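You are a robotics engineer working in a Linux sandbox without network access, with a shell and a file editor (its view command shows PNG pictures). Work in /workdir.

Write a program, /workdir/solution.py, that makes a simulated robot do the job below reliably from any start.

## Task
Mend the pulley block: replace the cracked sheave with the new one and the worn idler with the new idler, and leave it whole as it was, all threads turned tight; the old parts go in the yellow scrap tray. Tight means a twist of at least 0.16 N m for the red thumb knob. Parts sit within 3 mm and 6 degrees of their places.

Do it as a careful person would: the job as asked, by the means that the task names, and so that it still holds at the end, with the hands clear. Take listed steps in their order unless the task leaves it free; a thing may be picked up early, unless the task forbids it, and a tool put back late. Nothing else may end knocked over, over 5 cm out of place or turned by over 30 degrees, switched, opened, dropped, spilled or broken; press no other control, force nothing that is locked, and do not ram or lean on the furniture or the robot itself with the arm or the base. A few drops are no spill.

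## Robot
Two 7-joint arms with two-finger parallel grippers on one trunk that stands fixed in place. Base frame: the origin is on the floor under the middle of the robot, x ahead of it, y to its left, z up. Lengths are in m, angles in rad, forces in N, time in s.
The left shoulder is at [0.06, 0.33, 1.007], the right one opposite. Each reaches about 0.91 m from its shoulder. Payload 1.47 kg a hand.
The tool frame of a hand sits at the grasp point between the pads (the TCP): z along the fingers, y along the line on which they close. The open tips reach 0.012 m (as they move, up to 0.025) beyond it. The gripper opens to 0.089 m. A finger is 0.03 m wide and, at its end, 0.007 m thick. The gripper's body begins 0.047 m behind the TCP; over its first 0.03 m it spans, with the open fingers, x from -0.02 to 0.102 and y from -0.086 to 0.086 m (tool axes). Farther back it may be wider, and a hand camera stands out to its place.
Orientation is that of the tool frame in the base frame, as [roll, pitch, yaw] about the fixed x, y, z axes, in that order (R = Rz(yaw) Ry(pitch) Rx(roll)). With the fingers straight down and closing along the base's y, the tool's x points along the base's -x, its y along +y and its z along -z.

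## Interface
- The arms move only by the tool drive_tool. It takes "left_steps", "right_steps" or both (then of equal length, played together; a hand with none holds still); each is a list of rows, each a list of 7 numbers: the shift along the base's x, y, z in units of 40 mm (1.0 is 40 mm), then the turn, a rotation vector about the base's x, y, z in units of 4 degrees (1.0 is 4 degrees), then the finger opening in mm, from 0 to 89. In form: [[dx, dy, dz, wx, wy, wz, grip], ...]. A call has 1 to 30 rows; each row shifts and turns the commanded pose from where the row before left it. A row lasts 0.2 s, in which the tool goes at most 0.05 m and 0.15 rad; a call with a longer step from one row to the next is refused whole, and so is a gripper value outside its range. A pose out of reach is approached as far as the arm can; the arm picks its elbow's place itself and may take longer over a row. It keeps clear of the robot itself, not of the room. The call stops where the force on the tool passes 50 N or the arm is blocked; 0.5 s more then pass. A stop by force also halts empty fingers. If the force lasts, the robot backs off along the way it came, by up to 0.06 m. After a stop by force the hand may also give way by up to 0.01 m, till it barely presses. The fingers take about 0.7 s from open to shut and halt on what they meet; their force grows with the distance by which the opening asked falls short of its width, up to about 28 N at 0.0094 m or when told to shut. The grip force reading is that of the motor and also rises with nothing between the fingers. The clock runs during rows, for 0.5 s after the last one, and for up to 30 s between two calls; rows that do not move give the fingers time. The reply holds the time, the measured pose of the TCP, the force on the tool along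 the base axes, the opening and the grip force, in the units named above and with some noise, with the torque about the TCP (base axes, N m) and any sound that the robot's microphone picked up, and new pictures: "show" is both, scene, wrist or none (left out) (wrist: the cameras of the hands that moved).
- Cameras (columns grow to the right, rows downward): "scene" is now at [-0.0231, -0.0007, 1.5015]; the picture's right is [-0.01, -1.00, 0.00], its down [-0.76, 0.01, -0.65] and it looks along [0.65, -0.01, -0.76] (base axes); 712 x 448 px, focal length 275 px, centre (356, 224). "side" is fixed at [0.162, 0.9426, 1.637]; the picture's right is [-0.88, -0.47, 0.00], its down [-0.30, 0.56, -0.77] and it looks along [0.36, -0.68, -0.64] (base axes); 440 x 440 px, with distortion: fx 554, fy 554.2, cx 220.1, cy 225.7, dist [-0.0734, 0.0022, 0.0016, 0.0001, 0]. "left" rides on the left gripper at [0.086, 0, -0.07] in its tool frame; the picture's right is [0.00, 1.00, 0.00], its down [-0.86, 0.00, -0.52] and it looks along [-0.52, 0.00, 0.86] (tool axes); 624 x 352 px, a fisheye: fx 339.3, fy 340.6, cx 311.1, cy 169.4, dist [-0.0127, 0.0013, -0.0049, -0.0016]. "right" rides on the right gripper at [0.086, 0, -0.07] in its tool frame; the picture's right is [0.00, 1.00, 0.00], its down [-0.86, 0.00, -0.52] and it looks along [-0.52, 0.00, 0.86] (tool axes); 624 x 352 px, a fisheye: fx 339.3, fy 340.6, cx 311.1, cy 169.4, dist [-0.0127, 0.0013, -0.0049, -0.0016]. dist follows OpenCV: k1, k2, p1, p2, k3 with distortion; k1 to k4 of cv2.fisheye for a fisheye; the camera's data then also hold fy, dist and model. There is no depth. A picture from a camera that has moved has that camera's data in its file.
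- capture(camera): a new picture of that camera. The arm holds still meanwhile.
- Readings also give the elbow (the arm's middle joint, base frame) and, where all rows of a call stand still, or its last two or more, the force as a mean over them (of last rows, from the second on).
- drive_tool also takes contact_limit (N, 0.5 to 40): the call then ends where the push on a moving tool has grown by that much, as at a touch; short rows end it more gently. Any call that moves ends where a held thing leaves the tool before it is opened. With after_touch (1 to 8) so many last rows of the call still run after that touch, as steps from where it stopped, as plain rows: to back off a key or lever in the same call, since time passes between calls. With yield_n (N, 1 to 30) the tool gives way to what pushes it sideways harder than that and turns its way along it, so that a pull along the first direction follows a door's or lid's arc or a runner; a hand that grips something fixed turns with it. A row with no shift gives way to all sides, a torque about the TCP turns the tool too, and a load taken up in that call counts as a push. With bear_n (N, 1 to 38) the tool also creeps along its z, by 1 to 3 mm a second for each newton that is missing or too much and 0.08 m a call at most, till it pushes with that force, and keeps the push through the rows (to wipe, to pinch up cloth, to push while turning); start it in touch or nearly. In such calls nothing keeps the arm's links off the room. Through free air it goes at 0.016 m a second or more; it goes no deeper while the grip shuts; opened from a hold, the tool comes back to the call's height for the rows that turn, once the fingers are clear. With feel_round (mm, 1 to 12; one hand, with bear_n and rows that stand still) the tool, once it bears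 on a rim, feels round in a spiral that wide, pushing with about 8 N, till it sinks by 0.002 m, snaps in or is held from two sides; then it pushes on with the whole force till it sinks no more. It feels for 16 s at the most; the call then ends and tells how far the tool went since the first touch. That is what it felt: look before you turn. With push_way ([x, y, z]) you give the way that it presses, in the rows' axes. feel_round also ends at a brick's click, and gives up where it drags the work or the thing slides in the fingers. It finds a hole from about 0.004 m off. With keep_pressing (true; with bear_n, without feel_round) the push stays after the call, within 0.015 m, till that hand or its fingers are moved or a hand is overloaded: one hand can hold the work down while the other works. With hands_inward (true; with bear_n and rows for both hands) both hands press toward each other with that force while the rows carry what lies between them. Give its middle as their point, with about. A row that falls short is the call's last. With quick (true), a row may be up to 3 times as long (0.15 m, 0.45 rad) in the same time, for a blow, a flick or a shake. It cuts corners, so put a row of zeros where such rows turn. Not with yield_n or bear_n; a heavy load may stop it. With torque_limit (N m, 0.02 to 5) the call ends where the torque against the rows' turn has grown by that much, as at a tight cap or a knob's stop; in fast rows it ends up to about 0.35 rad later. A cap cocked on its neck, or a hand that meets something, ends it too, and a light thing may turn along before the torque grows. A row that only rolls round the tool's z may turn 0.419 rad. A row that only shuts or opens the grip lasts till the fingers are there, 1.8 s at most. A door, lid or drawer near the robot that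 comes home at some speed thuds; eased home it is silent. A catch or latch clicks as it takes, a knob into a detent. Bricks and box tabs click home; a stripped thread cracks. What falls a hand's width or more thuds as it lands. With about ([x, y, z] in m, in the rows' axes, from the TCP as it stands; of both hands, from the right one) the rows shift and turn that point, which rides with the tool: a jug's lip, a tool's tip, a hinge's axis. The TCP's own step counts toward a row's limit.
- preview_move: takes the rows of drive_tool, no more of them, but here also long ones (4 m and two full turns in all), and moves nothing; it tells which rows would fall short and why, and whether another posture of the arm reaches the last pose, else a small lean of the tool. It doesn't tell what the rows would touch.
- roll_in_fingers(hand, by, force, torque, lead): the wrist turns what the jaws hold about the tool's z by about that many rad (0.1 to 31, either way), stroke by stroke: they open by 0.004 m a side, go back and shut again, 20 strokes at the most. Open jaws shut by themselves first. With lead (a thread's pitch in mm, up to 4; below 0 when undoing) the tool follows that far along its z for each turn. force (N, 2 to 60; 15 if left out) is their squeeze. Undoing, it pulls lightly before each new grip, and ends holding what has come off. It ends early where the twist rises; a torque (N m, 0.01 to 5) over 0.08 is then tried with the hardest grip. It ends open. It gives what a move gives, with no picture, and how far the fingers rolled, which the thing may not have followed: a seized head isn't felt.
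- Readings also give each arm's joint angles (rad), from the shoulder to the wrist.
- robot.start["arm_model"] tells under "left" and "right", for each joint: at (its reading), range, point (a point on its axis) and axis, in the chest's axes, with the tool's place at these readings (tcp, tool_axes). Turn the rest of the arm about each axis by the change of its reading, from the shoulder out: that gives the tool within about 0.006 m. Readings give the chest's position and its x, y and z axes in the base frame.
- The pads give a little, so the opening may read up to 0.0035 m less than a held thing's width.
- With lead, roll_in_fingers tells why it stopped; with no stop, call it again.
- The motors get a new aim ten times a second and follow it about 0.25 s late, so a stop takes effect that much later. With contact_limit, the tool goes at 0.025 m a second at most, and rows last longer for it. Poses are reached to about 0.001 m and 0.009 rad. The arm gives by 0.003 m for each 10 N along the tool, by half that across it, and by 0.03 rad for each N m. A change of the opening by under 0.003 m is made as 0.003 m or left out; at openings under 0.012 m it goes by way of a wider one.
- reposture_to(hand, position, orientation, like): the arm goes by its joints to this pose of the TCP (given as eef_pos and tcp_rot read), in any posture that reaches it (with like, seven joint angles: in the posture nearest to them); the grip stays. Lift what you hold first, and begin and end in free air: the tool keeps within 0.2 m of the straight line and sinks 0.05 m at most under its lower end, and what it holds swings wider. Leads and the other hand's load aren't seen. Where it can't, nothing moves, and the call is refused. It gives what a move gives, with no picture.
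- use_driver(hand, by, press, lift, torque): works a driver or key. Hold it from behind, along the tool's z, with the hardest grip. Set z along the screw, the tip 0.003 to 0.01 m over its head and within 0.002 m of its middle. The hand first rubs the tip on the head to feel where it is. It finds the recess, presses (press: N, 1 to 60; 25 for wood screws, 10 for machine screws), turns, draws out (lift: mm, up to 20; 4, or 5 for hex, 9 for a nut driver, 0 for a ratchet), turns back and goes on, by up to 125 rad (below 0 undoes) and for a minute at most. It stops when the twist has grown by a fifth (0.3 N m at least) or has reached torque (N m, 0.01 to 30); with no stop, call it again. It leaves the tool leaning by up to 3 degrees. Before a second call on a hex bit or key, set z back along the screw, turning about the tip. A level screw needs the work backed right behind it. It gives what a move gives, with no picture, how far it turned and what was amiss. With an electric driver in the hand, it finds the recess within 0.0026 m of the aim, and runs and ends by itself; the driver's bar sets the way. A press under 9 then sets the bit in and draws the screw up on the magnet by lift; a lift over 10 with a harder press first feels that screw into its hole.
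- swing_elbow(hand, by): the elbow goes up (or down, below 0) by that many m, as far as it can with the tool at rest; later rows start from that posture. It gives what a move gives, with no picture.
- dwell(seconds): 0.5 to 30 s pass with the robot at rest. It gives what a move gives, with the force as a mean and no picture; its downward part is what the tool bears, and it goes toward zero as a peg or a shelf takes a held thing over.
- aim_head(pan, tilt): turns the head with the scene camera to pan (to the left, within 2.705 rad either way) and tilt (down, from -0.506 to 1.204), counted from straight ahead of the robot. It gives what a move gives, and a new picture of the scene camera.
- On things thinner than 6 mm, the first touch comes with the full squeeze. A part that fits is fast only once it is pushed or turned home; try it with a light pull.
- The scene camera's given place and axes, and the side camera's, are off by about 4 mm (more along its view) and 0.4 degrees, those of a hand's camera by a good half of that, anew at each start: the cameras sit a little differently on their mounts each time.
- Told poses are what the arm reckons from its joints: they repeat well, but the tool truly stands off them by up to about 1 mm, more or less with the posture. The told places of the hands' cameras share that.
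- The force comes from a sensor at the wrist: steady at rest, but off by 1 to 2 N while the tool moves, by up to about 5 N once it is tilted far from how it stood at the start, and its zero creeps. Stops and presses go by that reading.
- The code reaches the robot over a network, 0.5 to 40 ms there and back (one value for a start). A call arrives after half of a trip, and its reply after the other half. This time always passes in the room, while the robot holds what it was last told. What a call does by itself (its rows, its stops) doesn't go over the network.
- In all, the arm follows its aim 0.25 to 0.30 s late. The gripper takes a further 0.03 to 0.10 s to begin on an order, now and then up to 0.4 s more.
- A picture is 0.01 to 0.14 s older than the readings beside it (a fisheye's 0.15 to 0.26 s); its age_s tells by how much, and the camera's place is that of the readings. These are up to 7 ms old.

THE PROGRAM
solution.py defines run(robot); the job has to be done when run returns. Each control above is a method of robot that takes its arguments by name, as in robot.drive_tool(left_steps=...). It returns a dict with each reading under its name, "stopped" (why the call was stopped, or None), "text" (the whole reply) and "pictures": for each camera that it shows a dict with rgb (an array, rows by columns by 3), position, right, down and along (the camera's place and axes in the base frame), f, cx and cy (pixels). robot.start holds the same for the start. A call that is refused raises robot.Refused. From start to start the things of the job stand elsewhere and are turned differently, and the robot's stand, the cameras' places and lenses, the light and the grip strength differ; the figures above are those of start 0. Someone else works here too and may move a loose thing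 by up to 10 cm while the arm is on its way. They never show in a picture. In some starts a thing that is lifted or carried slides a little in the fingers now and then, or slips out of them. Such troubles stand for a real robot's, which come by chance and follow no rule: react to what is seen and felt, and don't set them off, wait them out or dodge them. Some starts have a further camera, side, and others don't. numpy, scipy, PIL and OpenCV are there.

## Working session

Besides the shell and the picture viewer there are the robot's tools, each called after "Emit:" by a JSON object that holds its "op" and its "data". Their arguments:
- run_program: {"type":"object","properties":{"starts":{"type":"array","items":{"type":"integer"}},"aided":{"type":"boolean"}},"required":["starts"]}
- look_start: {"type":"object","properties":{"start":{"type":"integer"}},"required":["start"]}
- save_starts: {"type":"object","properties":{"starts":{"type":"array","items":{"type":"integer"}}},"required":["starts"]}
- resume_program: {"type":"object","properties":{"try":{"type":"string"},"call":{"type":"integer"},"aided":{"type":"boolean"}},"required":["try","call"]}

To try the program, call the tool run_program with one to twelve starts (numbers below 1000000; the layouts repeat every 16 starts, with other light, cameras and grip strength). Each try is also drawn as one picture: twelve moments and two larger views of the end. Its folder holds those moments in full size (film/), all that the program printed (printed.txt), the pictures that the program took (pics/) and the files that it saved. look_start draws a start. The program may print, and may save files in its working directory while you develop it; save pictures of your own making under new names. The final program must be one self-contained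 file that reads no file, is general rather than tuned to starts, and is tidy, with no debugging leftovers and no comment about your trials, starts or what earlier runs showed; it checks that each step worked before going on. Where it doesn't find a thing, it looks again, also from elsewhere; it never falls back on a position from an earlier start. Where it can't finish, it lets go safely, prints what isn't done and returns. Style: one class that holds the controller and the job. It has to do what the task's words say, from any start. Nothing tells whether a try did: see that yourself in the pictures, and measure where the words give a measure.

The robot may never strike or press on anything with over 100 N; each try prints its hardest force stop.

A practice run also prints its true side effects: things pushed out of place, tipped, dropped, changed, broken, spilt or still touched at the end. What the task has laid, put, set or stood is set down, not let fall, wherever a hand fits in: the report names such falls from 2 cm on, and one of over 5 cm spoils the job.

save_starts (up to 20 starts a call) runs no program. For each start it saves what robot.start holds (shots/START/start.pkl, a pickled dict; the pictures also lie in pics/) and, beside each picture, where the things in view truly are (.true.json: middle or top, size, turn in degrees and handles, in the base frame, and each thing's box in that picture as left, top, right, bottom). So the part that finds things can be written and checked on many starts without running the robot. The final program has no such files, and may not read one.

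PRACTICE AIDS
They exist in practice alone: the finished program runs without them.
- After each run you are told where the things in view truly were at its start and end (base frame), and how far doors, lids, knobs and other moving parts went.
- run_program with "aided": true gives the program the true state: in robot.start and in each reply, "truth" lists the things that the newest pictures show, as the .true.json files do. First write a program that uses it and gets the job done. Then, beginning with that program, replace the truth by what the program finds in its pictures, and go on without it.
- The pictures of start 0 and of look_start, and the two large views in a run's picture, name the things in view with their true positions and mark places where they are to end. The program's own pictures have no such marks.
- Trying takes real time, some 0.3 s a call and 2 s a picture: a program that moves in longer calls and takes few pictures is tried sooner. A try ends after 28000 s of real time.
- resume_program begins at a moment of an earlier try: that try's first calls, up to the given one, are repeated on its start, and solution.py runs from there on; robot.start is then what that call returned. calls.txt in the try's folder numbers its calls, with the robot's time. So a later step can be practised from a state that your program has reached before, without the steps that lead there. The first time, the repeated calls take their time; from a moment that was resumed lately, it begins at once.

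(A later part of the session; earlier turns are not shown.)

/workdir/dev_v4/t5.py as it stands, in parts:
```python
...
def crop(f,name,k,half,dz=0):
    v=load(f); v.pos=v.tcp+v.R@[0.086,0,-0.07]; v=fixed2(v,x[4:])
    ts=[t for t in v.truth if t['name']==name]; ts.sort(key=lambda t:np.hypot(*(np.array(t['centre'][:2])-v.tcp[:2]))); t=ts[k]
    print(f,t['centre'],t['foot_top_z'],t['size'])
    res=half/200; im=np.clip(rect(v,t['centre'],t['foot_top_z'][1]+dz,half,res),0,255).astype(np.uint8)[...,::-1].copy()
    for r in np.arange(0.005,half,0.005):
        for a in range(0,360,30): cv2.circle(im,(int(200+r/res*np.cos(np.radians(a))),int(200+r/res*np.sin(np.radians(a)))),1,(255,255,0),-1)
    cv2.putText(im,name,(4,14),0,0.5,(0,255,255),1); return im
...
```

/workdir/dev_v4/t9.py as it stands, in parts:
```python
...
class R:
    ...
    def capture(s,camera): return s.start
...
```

View /tmp/check_all.png

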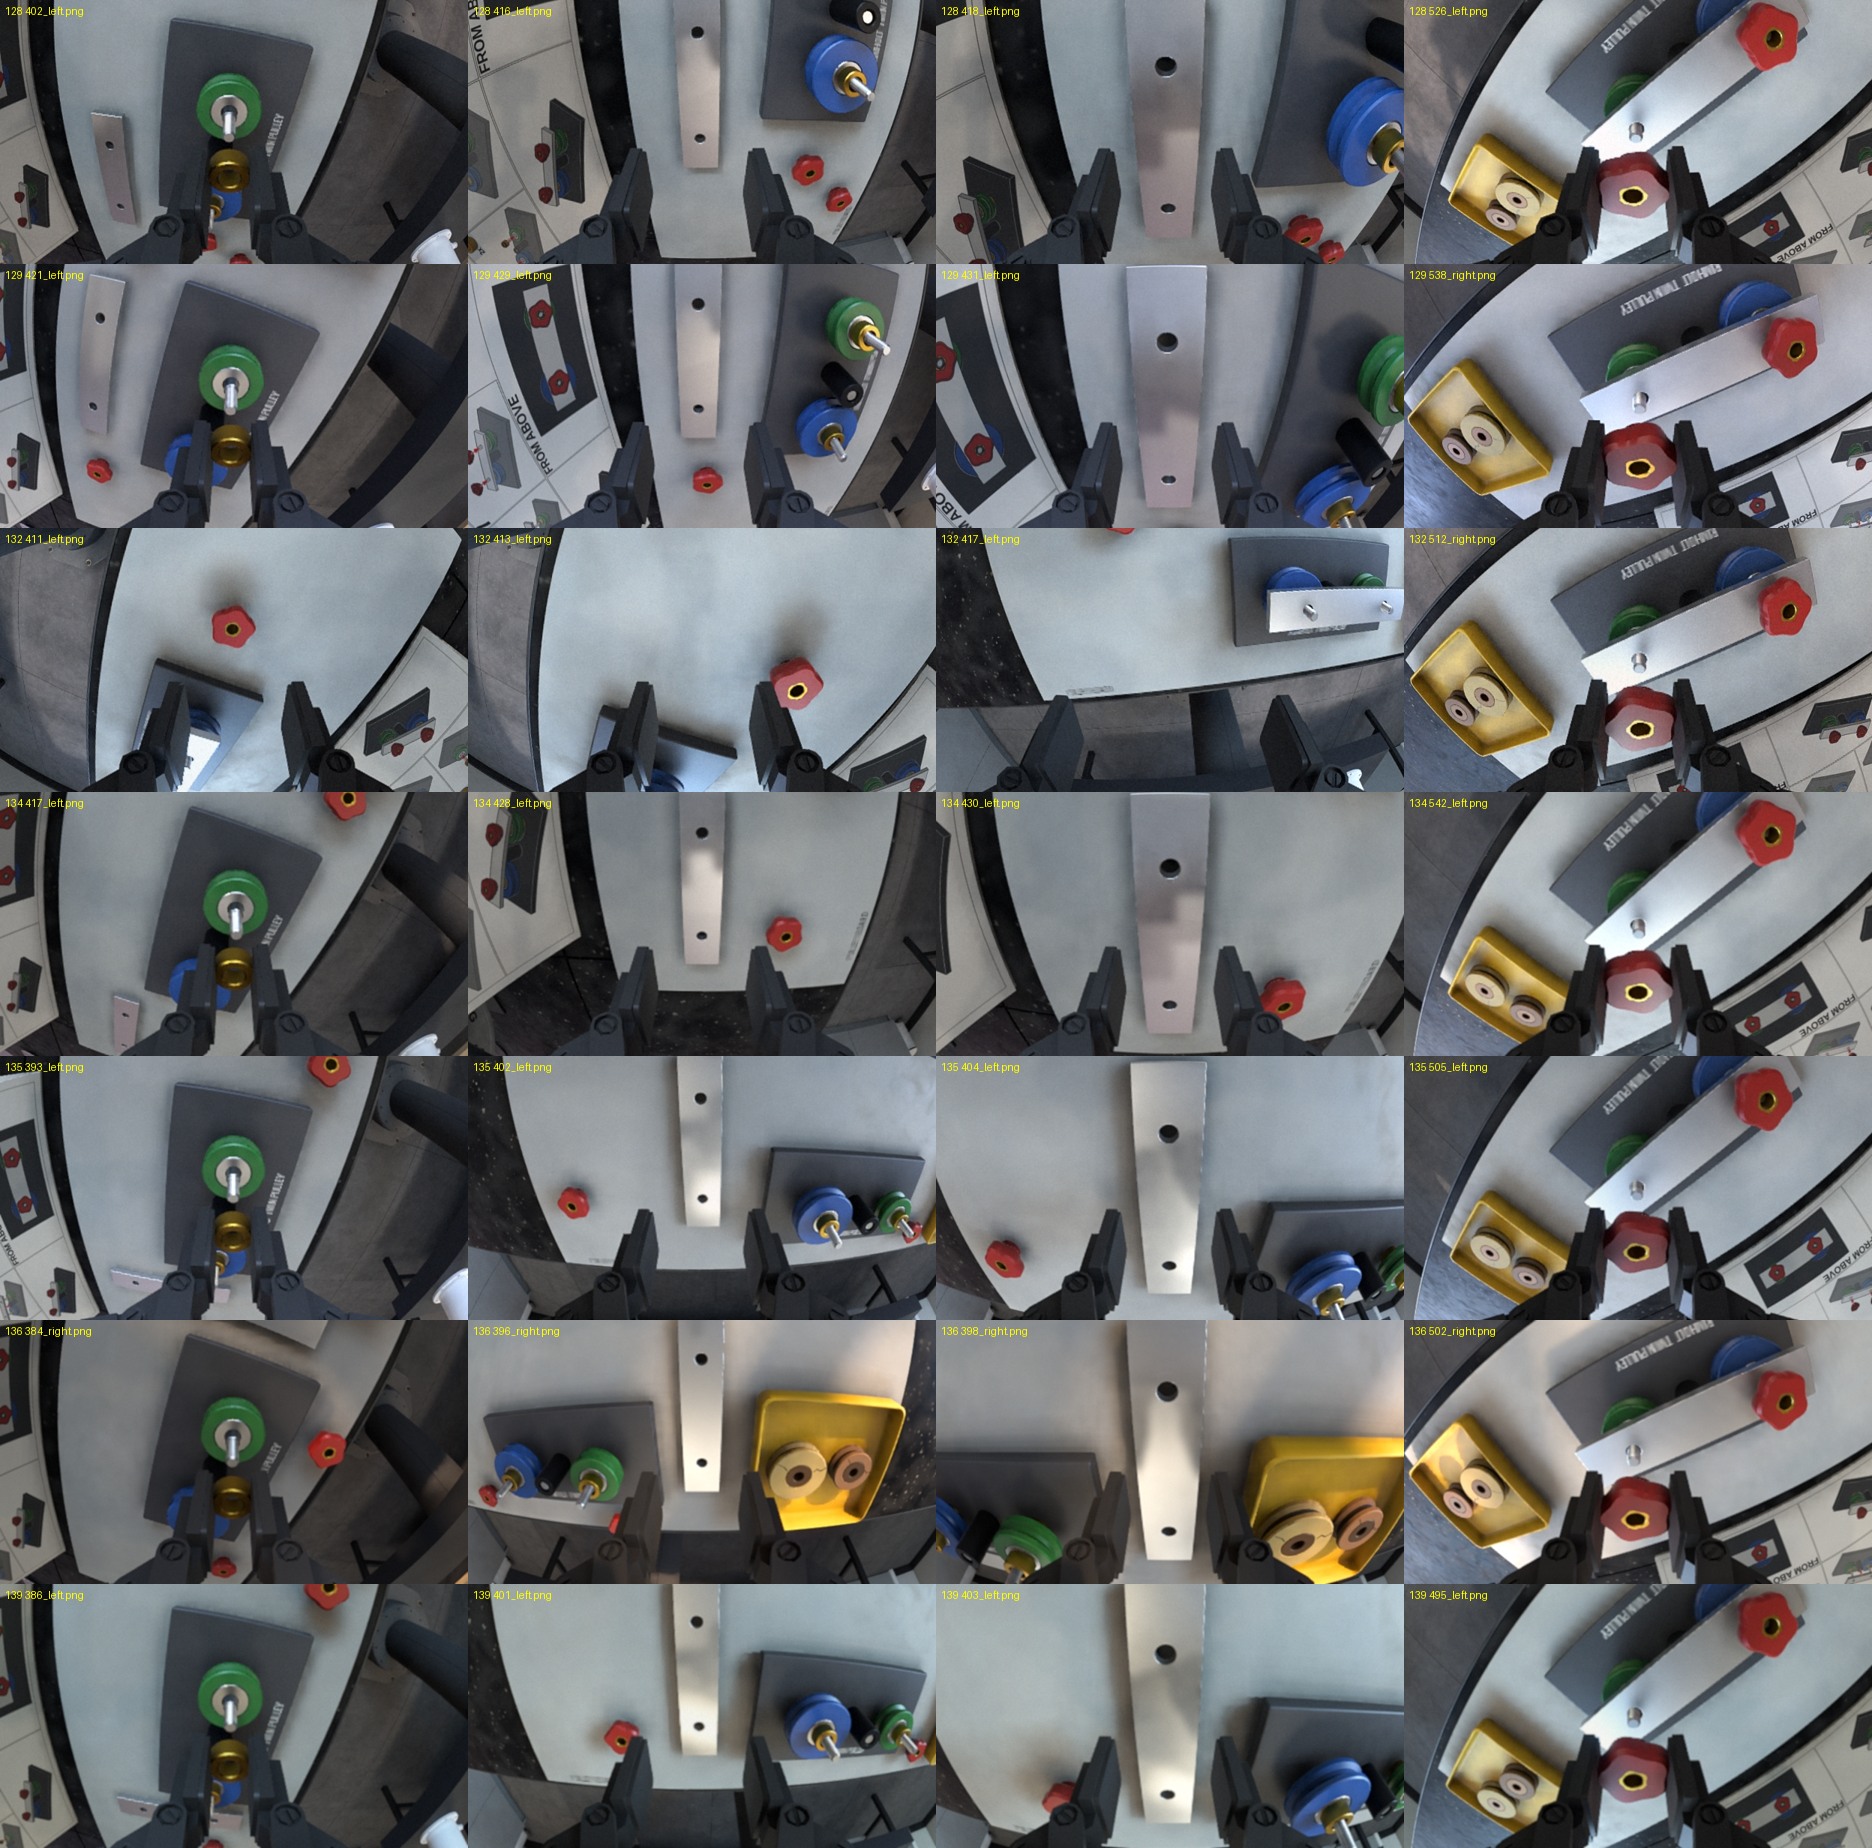

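```bash
cd /workdir && sed -n 88,216p solution.py; sed -n 1151,1180p solution.py; sed -n 1428,1447p solution.py
```

```text
    # ------------------------------------------------------------------ readings

    def position(self, hand):
        return np.array(self.readings[hand + '_eef_pos'])

    def rotation(self, hand):
        return Rotation.from_euler('xyz', self.readings[hand + '_tcp_rot']).as_matrix()

    def width(self, hand):
        return self.readings[hand + '_grip_width']

    def force(self, hand):
        return np.array(self.readings[hand + '_force'])

    def twist(self, hand):
        return self.readings[hand + '_ft_torque'][2]

    def side_push(self):
        """The level force on the held part."""
        return (self.force(self.held.hand) - self.held.free_force)[:2]

    def joints(self, hand):
        return self.readings[hand + '_joint angles']

    def free_yaw(self, hand):
        """The yaw at which the wrist would now be in the middle of its range."""
        closing = self.rotation(hand)[:, 1]
        middle = np.arctan2(-closing[0], closing[1]) - self.wrist_sign[hand] * self.joints(hand)[6]
        return self.middle_yaw[hand] + self.wrap(middle - self.middle_yaw[hand])

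    def yaw(self, hand):
        """The hand's yaw, counted through the wrist's whole range."""
        return self.free_yaw(hand) + self.wrist_sign[hand] * self.joints(hand)[6]

    def lean(self, hand):
        return np.arcsin(self.rotation(hand)[2, 0])

    @staticmethod
    def wrap(angle, period=2 * np.pi):
        return (angle + period / 2) % period - period / 2

    @staticmethod
    def attitude(yaw, lean=0.0):
        """Tool axes with the fingers down, leaning towards the camera's side."""
        angles = np.stack(np.broadcast_arrays(lean, yaw), -1)
        return Rotation.from_euler('yz', angles).as_matrix() * [-1, 1, -1]

    @staticmethod
    def finger_reach(opening):
        """How far the fingertips stand out beyond the TCP."""
        return np.interp(opening, [0, 0.010, 0.020, 0.034, 0.046, 0.058, 0.070, 0.089],
                         [0.0244, 0.0251, 0.0253, 0.0247, 0.0232, 0.0214, 0.0187, 0.0121])

    # ------------------------------------------------------------------ motion

    def drive(self, hand, steps, still=0, **limits):
        """Play steps of (shift, turn), then some still rows. Tells whether the arm was stopped."""
        grip = float(1000 * self.jaws[hand])
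        rows = [[*map(float, np.r_[shift, np.degrees(turn)] / ([0.04] * 3 + [4] * 3)), grip] for shift, turn in steps]
        rows += [[0.0] * 6 + [grip]] * still
        for first in range(0, len(rows), 30):
            self.readings.update(self.robot.drive_tool(**{hand + '_steps': rows[first:first + 30]}, **limits))
            if self.held and self.held.hand == hand and self.width(hand) < self.held.width - 0.008:
                raise Slipped
            if self.readings['stopped']:
                return True
        return False

    def pace(self):
        """The way to go in one row: less with a part in hand."""
        return 0.024 if self.held else 0.04

    def go(self, hand, place=None, yaw=None, lean=None, tolerance=0.003, still=1):
        """Move through free air until the measured pose is the one asked for."""
        place = self.position(hand) if place is None else np.array(place)
        yaw = self.yaw(hand) if yaw is None else yaw
        lean = round(self.lean(hand), 1) if lean is None else lean
        for _ in range(4):
            start = np.r_[self.position(hand), self.yaw(hand), self.lean(hand)]
            change = np.r_[place, yaw, lean] - start
            rolling = np.linalg.norm(change[:3]) < 0.01 and abs(lean) + abs(start[4]) < 0.03
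            if rolling and abs(change[3]) > 0.5:
                self.roll(hand, change[3])
                continue
            count = int(np.ceil(max(np.linalg.norm(change[:3]) / self.pace(), np.hypot(*change[3:]) / 0.13, 0.01)))
            shares = np.arange(1, count + 1) / count
            if count > 1:
                shares = np.r_[shares[:-1], 1 - 0.35 / count, 1]
            path = start + np.r_[0, shares][:, None] * change
            turns = self.attitude(path[:, 3], path[:, 4])
            turns[0] = self.rotation(hand)
            turns = Rotation.from_matrix(turns[1:] @ turns[:-1].transpose(0, 2, 1)).as_rotvec()
            self.drive(hand, zip(np.diff(path[:, :3], axis=0), turns), still)
            miss = np.linalg.norm(self.position(hand) - place)
            if max(miss, 0.1 * abs(self.yaw(hand) - yaw), 0.1 * abs(self.lean(hand) - lean)) < tolerance:
                return
        if miss > 0.004:
            raise Unfinished(f'the {hand} hand cannot get to {np.round(place, 3)}')

    def centre(self, hand, place, tolerance=0.0005):
        """Take up what is left of the level distance to a place, without turning the hand."""
        for _ in range(5):
            miss = place[:2] - self.position(hand)[:2]
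            if np.linalg.norm(miss) < tolerance or (self.held and self.side_push() @ miss < -2 * np.linalg.norm(miss)):
                return
            self.shift(hand, [*miss, 0])

    def roll(self, hand, angle, pivot=None, rise=0.0, step=0.41, still=0, **limits):
        """Turn the upright hand about a vertical axis, the TCP's own unless a pivot is given."""
        count = int(np.ceil(abs(angle) / step))
        arm = np.zeros(2) if pivot is None else self.position(hand)[:2] - pivot[:2]
        circle = np.diff(complex(*arm) * np.exp(1j * np.linspace(0, angle, count + 1)))
        steps = [([z.real, z.imag, rise / count], [0, 0, angle / count]) for z in circle]
        return self.drive(hand, steps, still, **limits)

    def shift(self, hand, by, step=0.03, still=0, **limits):
        """Shift the hand from where it was last sent."""
        count = int(np.ceil(max(np.linalg.norm(by) / step, 0.01)))
        return self.drive(hand, [(np.array(by) / count, np.zeros(3))] * count, still, **limits)

    def lower(self, hand, depth, limit=3.0, step=0.002):
        """Go down by at most depth; tells whether the hand touched something."""
        return self.shift(hand, [0, 0, -depth], step, contact_limit=limit)

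    def set_jaws(self, hand, opening):
        self.jaws[hand] = min(opening, 0.089)
        self.drive(hand, [], still=1)

    def grip_place(self, part, yaw, lean):
        return self.pose_of(part)[:3] - self.attitude(yaw, lean) @ self.grip_offset(part, lean)

    def grasp(self, hand, part, lean):
        """Shut the fingers on a part. Tells whether it is between them."""
        pose, opening, free_force, free_twist = self.pose_of(part), self.jaws[hand], self.force(hand), self.twist(hand)
        self.set_jaws(hand, 0.0)
        if abs(self.width(hand) + 0.001 - 2 * self.KINDS[part.kind][0]) > 0.004:
            self.set_jaws(hand, opening)
            return False
        offset = (pose[:3] - self.position(hand)) @ self.rotation(hand)
        self.held = SimpleNamespace(hand=hand, part=part, lean=lean, width=self.width(hand), offset=offset * [1, 0, 1],
                                    turn=pose[5] - self.yaw(hand), free_force=free_force, free_twist=free_twist)
        part.where = 'hand'
        return True

    def ungrip(self, where):
        """Open the fingers where they are."""
        hand, part = self.held.hand, self.held.part
        part.pose = self.pose_of(part)
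        part.where, self.held = where, None
        self.set_jaws(hand, self.opening_for(part) - 0.002)

    def release(self, where):
        """Let go of the part and go up."""
        hand, self.held.part.sure = self.held.hand, True
        self.ungrip(where)
        self.rise(hand, self.travel_height())

    def pick(self, part, goal):
                return False
        return True

    def knob_stance(self, knob, yaw):
        """The yaw next to the given one with a lobe facing a jaw, and the TCP's place for gripping so."""
        yaw += self.wrap(knob.pose[5] + np.pi / 2 - yaw, np.pi / 5)
        lobe = 0.001 * np.sign(np.cos(5 * (yaw + np.pi / 2 - knob.pose[5])))
        place = self.grip_place(knob, yaw, 0.0) + lobe * self.attitude(yaw)[:, 1]
        return yaw, place + [0, 0, knob.raised]

    def regrip_knob(self, hand, knob, direction):
        """With open fingers, wind the wrist back and grip the knob for a stroke in that direction."""
        yaw, place = self.knob_stance(knob, self.free_yaw(hand) - direction * self.STROKE / 2)
        self.go(hand, place, yaw, 0.0, tolerance=0.001)
        self.centre(hand, place, 0.0006)
        if not self.grasp(hand, knob, 0.0):
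            raise Unfinished('a knob is not on its stud')
        self.held.offset = (self.seat(knob)[:3] + [0, 0, knob.raised] - self.position(hand)) @ self.rotation(hand)

    def over_knob(self, hand, knob, yaw):
```

```bash
cd /workdir && cp solution.py final_033.py && cat > solution.py <<'E'
import numpy as np


def show(tag, r, hand='right'):
    print(tag, 'pos', r[hand + '_eef_pos'], 'rot', r[hand + '_tcp_rot'], 'F', r[hand + '_force'], 'T', r[hand + '_ft_torque'],
          'w', r[hand + '_grip_width'], 'j', r[hand + '_joint angles'], r.get('stopped'))


def run(robot):
    show('start', robot.start)
    print(robot.start.get('text'))
    r = robot.dwell(seconds=1)
    show('dwell', r)
    robot.capture(camera='right')
    r = robot.drive_tool(right_steps=[[0, 0, 0, 0, 0, 0, 46]] * 3)
    show('open', r)
    robot.capture(camera='right')
    r = robot.drive_tool(right_steps=[[0, 0, 0, 0, 0, 0, 0]] * 3)
    show('shut', r)
    for i in range(10):
        r = robot.drive_tool(right_steps=[[0, 0, 0, 0, 0, 0.5, 0], [0] * 7, [0] * 7])
        show(f'undo {i}', r)
E
```

```text
(no output)
```

Emit:
{"op": "resume_program", "data": {"try": "033_start129", "call": 572}}

```text
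start 129: the program ran to its end; ended at 827 s after 15 calls; force stops 0; side effects: pb knob1 is still touched; picture: runs/034_start129/film.png
truly, at the start (base frame, m): new sheave middle [0.549, 0.248, 0.781], turned -125.0 degrees; new idler middle [0.437, 0.234, 0.781], turned 47.0 degrees; cable keeper middle [0.52, 0.07, 0.806], turned -90.0 degrees; cover bar middle [0.52, 0.07, 0.83], turned -90.0 degrees; red thumb knob middle [0.52, 0.117, 0.845], turned -90.0 degrees; red thumb knob middle [0.52, 0.023, 0.845], turned -90.0 degrees; cracked sheave middle [0.52, 0.117, 0.806], turned -90.0 degrees; worn idler middle [0.52, 0.023, 0.806], turned -90.0 degrees; scrap top [0.51, -0.19, 0.776], turned -90.0 degrees; yellow scrap tray middle [0.51, -0.19, 0.784], turned -90.0 degrees; pulley bracket middle [0.52, 0.07, 0.809], turned -90.0 degrees; pulley board middle [0.55, 0.07, 0.766], turned -90.0 degrees
truly, at the end (base frame, m): new sheave middle [0.519, 0.117, 0.806], turned -5.0 degrees; new idler middle [0.519, 0.023, 0.806], turned -93.0 degrees; cable keeper middle [0.52, 0.07, 0.806], turned -90.0 degrees; cover bar middle [0.52, 0.071, 0.83], turned -90.0 degrees; red thumb knob middle [0.52, 0.117, 0.845], turned -75.0 degrees; red thumb knob middle [0.519, 0.023, 0.845], turned 169.0 degrees; cracked sheave middle [0.509, -0.159, 0.785], turned -70.0 degrees; worn idler middle [0.51, -0.222, 0.785], turned -90.0 degrees; scrap top [0.51, -0.19, 0.776], turned -90.0 degrees; pulley bracket middle [0.519, 0.07, 0.809], turned -90.0 degrees; pulley board middle [0.55, 0.07, 0.766], turned -90.0 degrees; yellow scrap tray middle [0.51, -0.19, 0.784], turned -90.0 degrees; pulley block leaflet middle [0.821, 0.149, 0.893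], turned -87.0 degrees
truly, parts that move: check scale tare button slides from 0 (shut) to 2 (open) mm: -0 at the start, -0 to -0 on the way, -0 at the end
145, 0.543, -0.59, 1.709, 0.354, 0.998, 0.335]
right_elbow: [0.1651, -0.17, 1.2349]
right joints allow a turn about the tool's z of: [2.967, -3.665]
chest position: [0.0002, -0.0, 1.0071]
chest axes: [[1.0, 0.0, 0.0], [0.0, 1.0, 0.0], [0.0, 0.0, 1.0]]
head pan, tilt: [-0.033, 0.963]
dwell pos [0.5189, 0.0229, 0.8634] rot [-3.138, 0.003, 0.091] F [0.4, -0.5, 0.4] T [0.05, -0.03, 0.55] w 0.0328 j [1.147, 0.543, -0.59, 1.709, 0.354, 0.998, 0.337] None
open pos [0.5189, 0.0229, 0.8633] rot [-3.138, 0.003, 0.073] F [0.0, -0.6, 0.3] T [0.1, -0.01, 0.0] w 0.0456 j [1.148, 0.545, -0.593, 1.709, 0.356, 0.998, 0.353] None
shut pos [0.5189, 0.0229, 0.8634] rot [-3.138, 0.003, 0.073] F [0.0, -0.7, 0.4] T [0.12, 0.0, 0.03] w 0.0328 j [1.148, 0.545, -0.593, 1.709, 0.356, 1.0, 0.353] None
undo 0 pos [0.5189, 0.0229, 0.8634] rot [-3.138, 0.003, 0.103] F [-0.3, -0.3, 0.5] T [0.09, -0.02, -0.26] w 0.0328 j [1.143, 0.543, -0.586, 1.709, 0.353, 0.998, 0.325] None
undo 1 pos [0.5189, 0.0229, 0.8634] rot [-3.138, 0.003, 0.135] F [-0.1, -0.1, 0.8] T [0.02, -0.01, -0.24] w 0.0328 j [1.138, 0.541, -0.579, 1.709, 0.347, 0.997, 0.297] None
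undo 2 pos [0.5189, 0.0229, 0.8634] rot [-3.138, 0.004, 0.174] F [-0.3, -0.3, 0.4] T [0.06, -0.06, -0.25] w 0.0328 j [1.131, 0.539, -0.571, 1.709, 0.342, 0.997, 0.26] None
undo 3 pos [0.5189, 0.0229, 0.8634] rot [-3.138, 0.004, 0.206] F [-0.2, 0.0, 0.5] T [0.03, -0.03, -0.25] w 0.0328 j [1.126, 0.538, -0.565, 1.709, 0.339, 0.995, 0.232] None
undo 4 pos [0.5189, 0.0228, 0.8634] rot [-3.138, 0.002, 0.242] F [-0.3, -0.1, 0.8] T [0.05, -0.04, -0.24] w 0.0328 j [1.121, 0.534, -0.557, 1.709, 0.333, 0.993, 0.199] None
undo 5 pos [0.5189, 0.0228, 0.8634] rot [-3.138, 0.002, 0.276] F [-0.3, -0.3, 0.4] T [0.04, -0.05, -0.22] w 0.0328 j [1.115, 0.532, -0.552, 1.71, 0.328, 0.993, 0.169] None
undo 6 pos [0.5189, 0.0228, 0.8634] rot [-3.138, 0.002, 0.314] F [0.2, -0.5, 0.1] T [0.08, 0.0, -0.17] w 0.0328 j [1.108, 0.531, -0.543, 1.71, 0.323, 0.991, 0.133] None
undo 7 pos [0.519, 0.0228, 0.8634] rot [-3.136, 0.004, 0.349] F [0.1, -0.4, 0.6] T [0.07, 0.01, -0.19] w 0.0328 j [1.101, 0.531, -0.536, 1.709, 0.319, 0.993, 0.101] None
undo 8 pos [0.519, 0.0228, 0.8634] rot [-3.134, 0.005, 0.384] F [0.0, -0.3, 0.2] T [0.12, 0.05, -0.15] w 0.0328 j [1.093, 0.529, -0.527, 1.707, 0.316, 0.993, 0.066] None
undo 9 pos [0.5191, 0.0228, 0.8634] rot [-3.133, 0.007, 0.416] F [0.3, -0.2, 0.3] T [0.07, 0.09, -0.13] w 0.0328 j [1.087, 0.527, -0.518, 1.707, 0.314, 0.995, 0.037] None
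```

```bash
cd /workdir && cp final_033.py solution.py && cmp solution.py dev/main.py && cmp solution.py runs/033_start139/solution.py && echo restored && cat > /tmp/m.py <<'E'
import glob, os
from PIL import Image, ImageDraw
pick={128:(-9,-8,-5,-4),132:(-18,-17,-16,-4),134:(-9,-8,-5,-4)}
W,H=468,264
im=Image.new('RGB',(W*4,H*3+300))
for r,(s,ks) in enumerate(pick.items()):
    ps=sorted(glob.glob(f'runs/033_start{s}/pics/*.png'))
    for c,k in enumerate(ks):
        p=Image.open(ps[k]).convert('RGB').resize((W,H))
        ImageDraw.Draw(p).text((5,5),f'{s} {os.path.basename(ps[k])}',fill='yellow')
        im.paste(p,(c*W,r*H))
    e=Image.open(sorted(glob.glob(f'runs/033_start{s}/film/*.png'))[-1]).convert('RGB')
    w,h=e.size
    e=e.crop((int(.22*w),int(.36*h),int(.72*w),int(.74*h))).resize((624,300),Image.LANCZOS)
    ImageDraw.Draw(e).text((5,5),f'{s} end',fill='yellow')
    im.paste(e,(r*624,H*3))
im.save('/tmp/check_three.png')
E
python3 /tmp/m.py; grep -c "slipped" runs/033_start*/printed.txt | awk -F: '{s+=$2; if($2>0)n++} END{print s" slips in "n" tries"}'; grep -n -i "start [0-9]\|trial\|debug\|truth" solution.py; grep -c "^class " solution.py; grep -n "^import\|^from" solution.py
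```

```text
restored
8 slips in 5 tries
3
5:from contextlib import suppress
6:from itertools import combinations, product
7:from types import SimpleNamespace
9:import cv2
10:import numpy as np
11:from scipy.optimize import least_squares
12:from scipy.spatial.transform import Rotation
```

View /tmp/check_three.png

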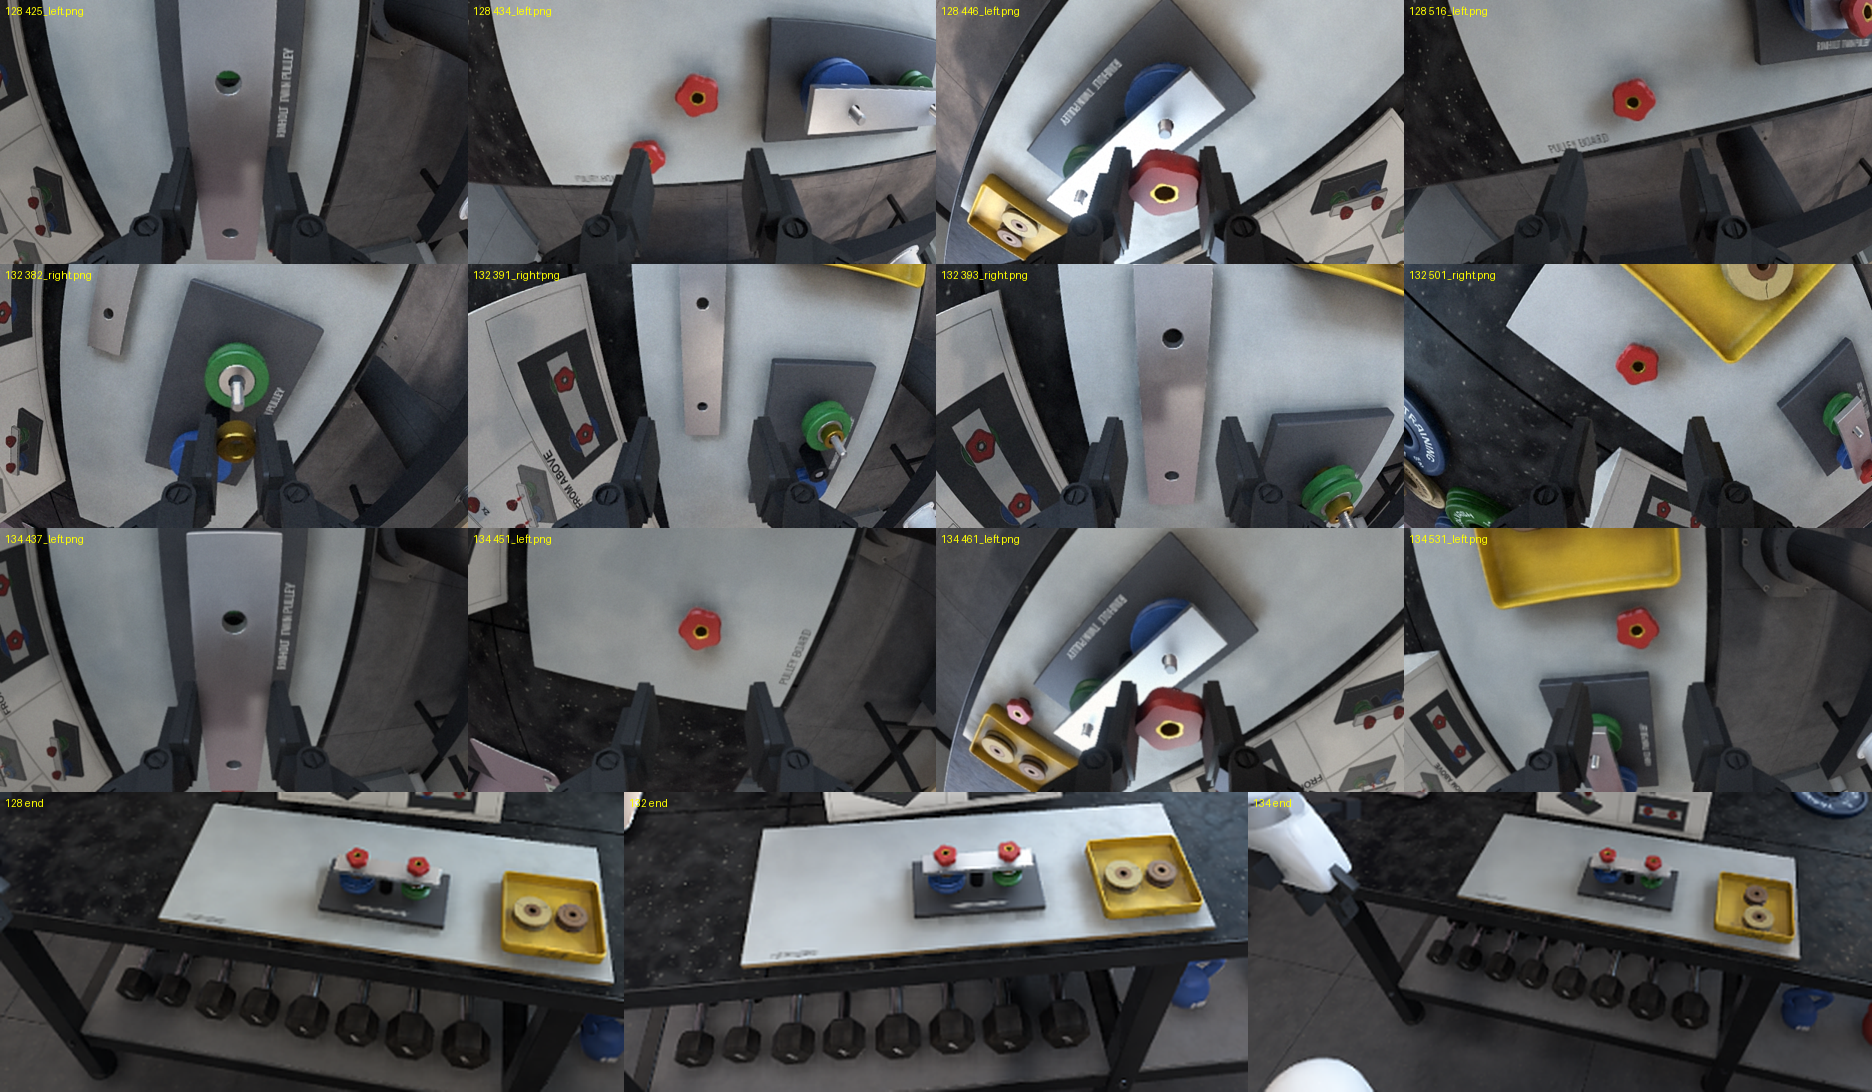

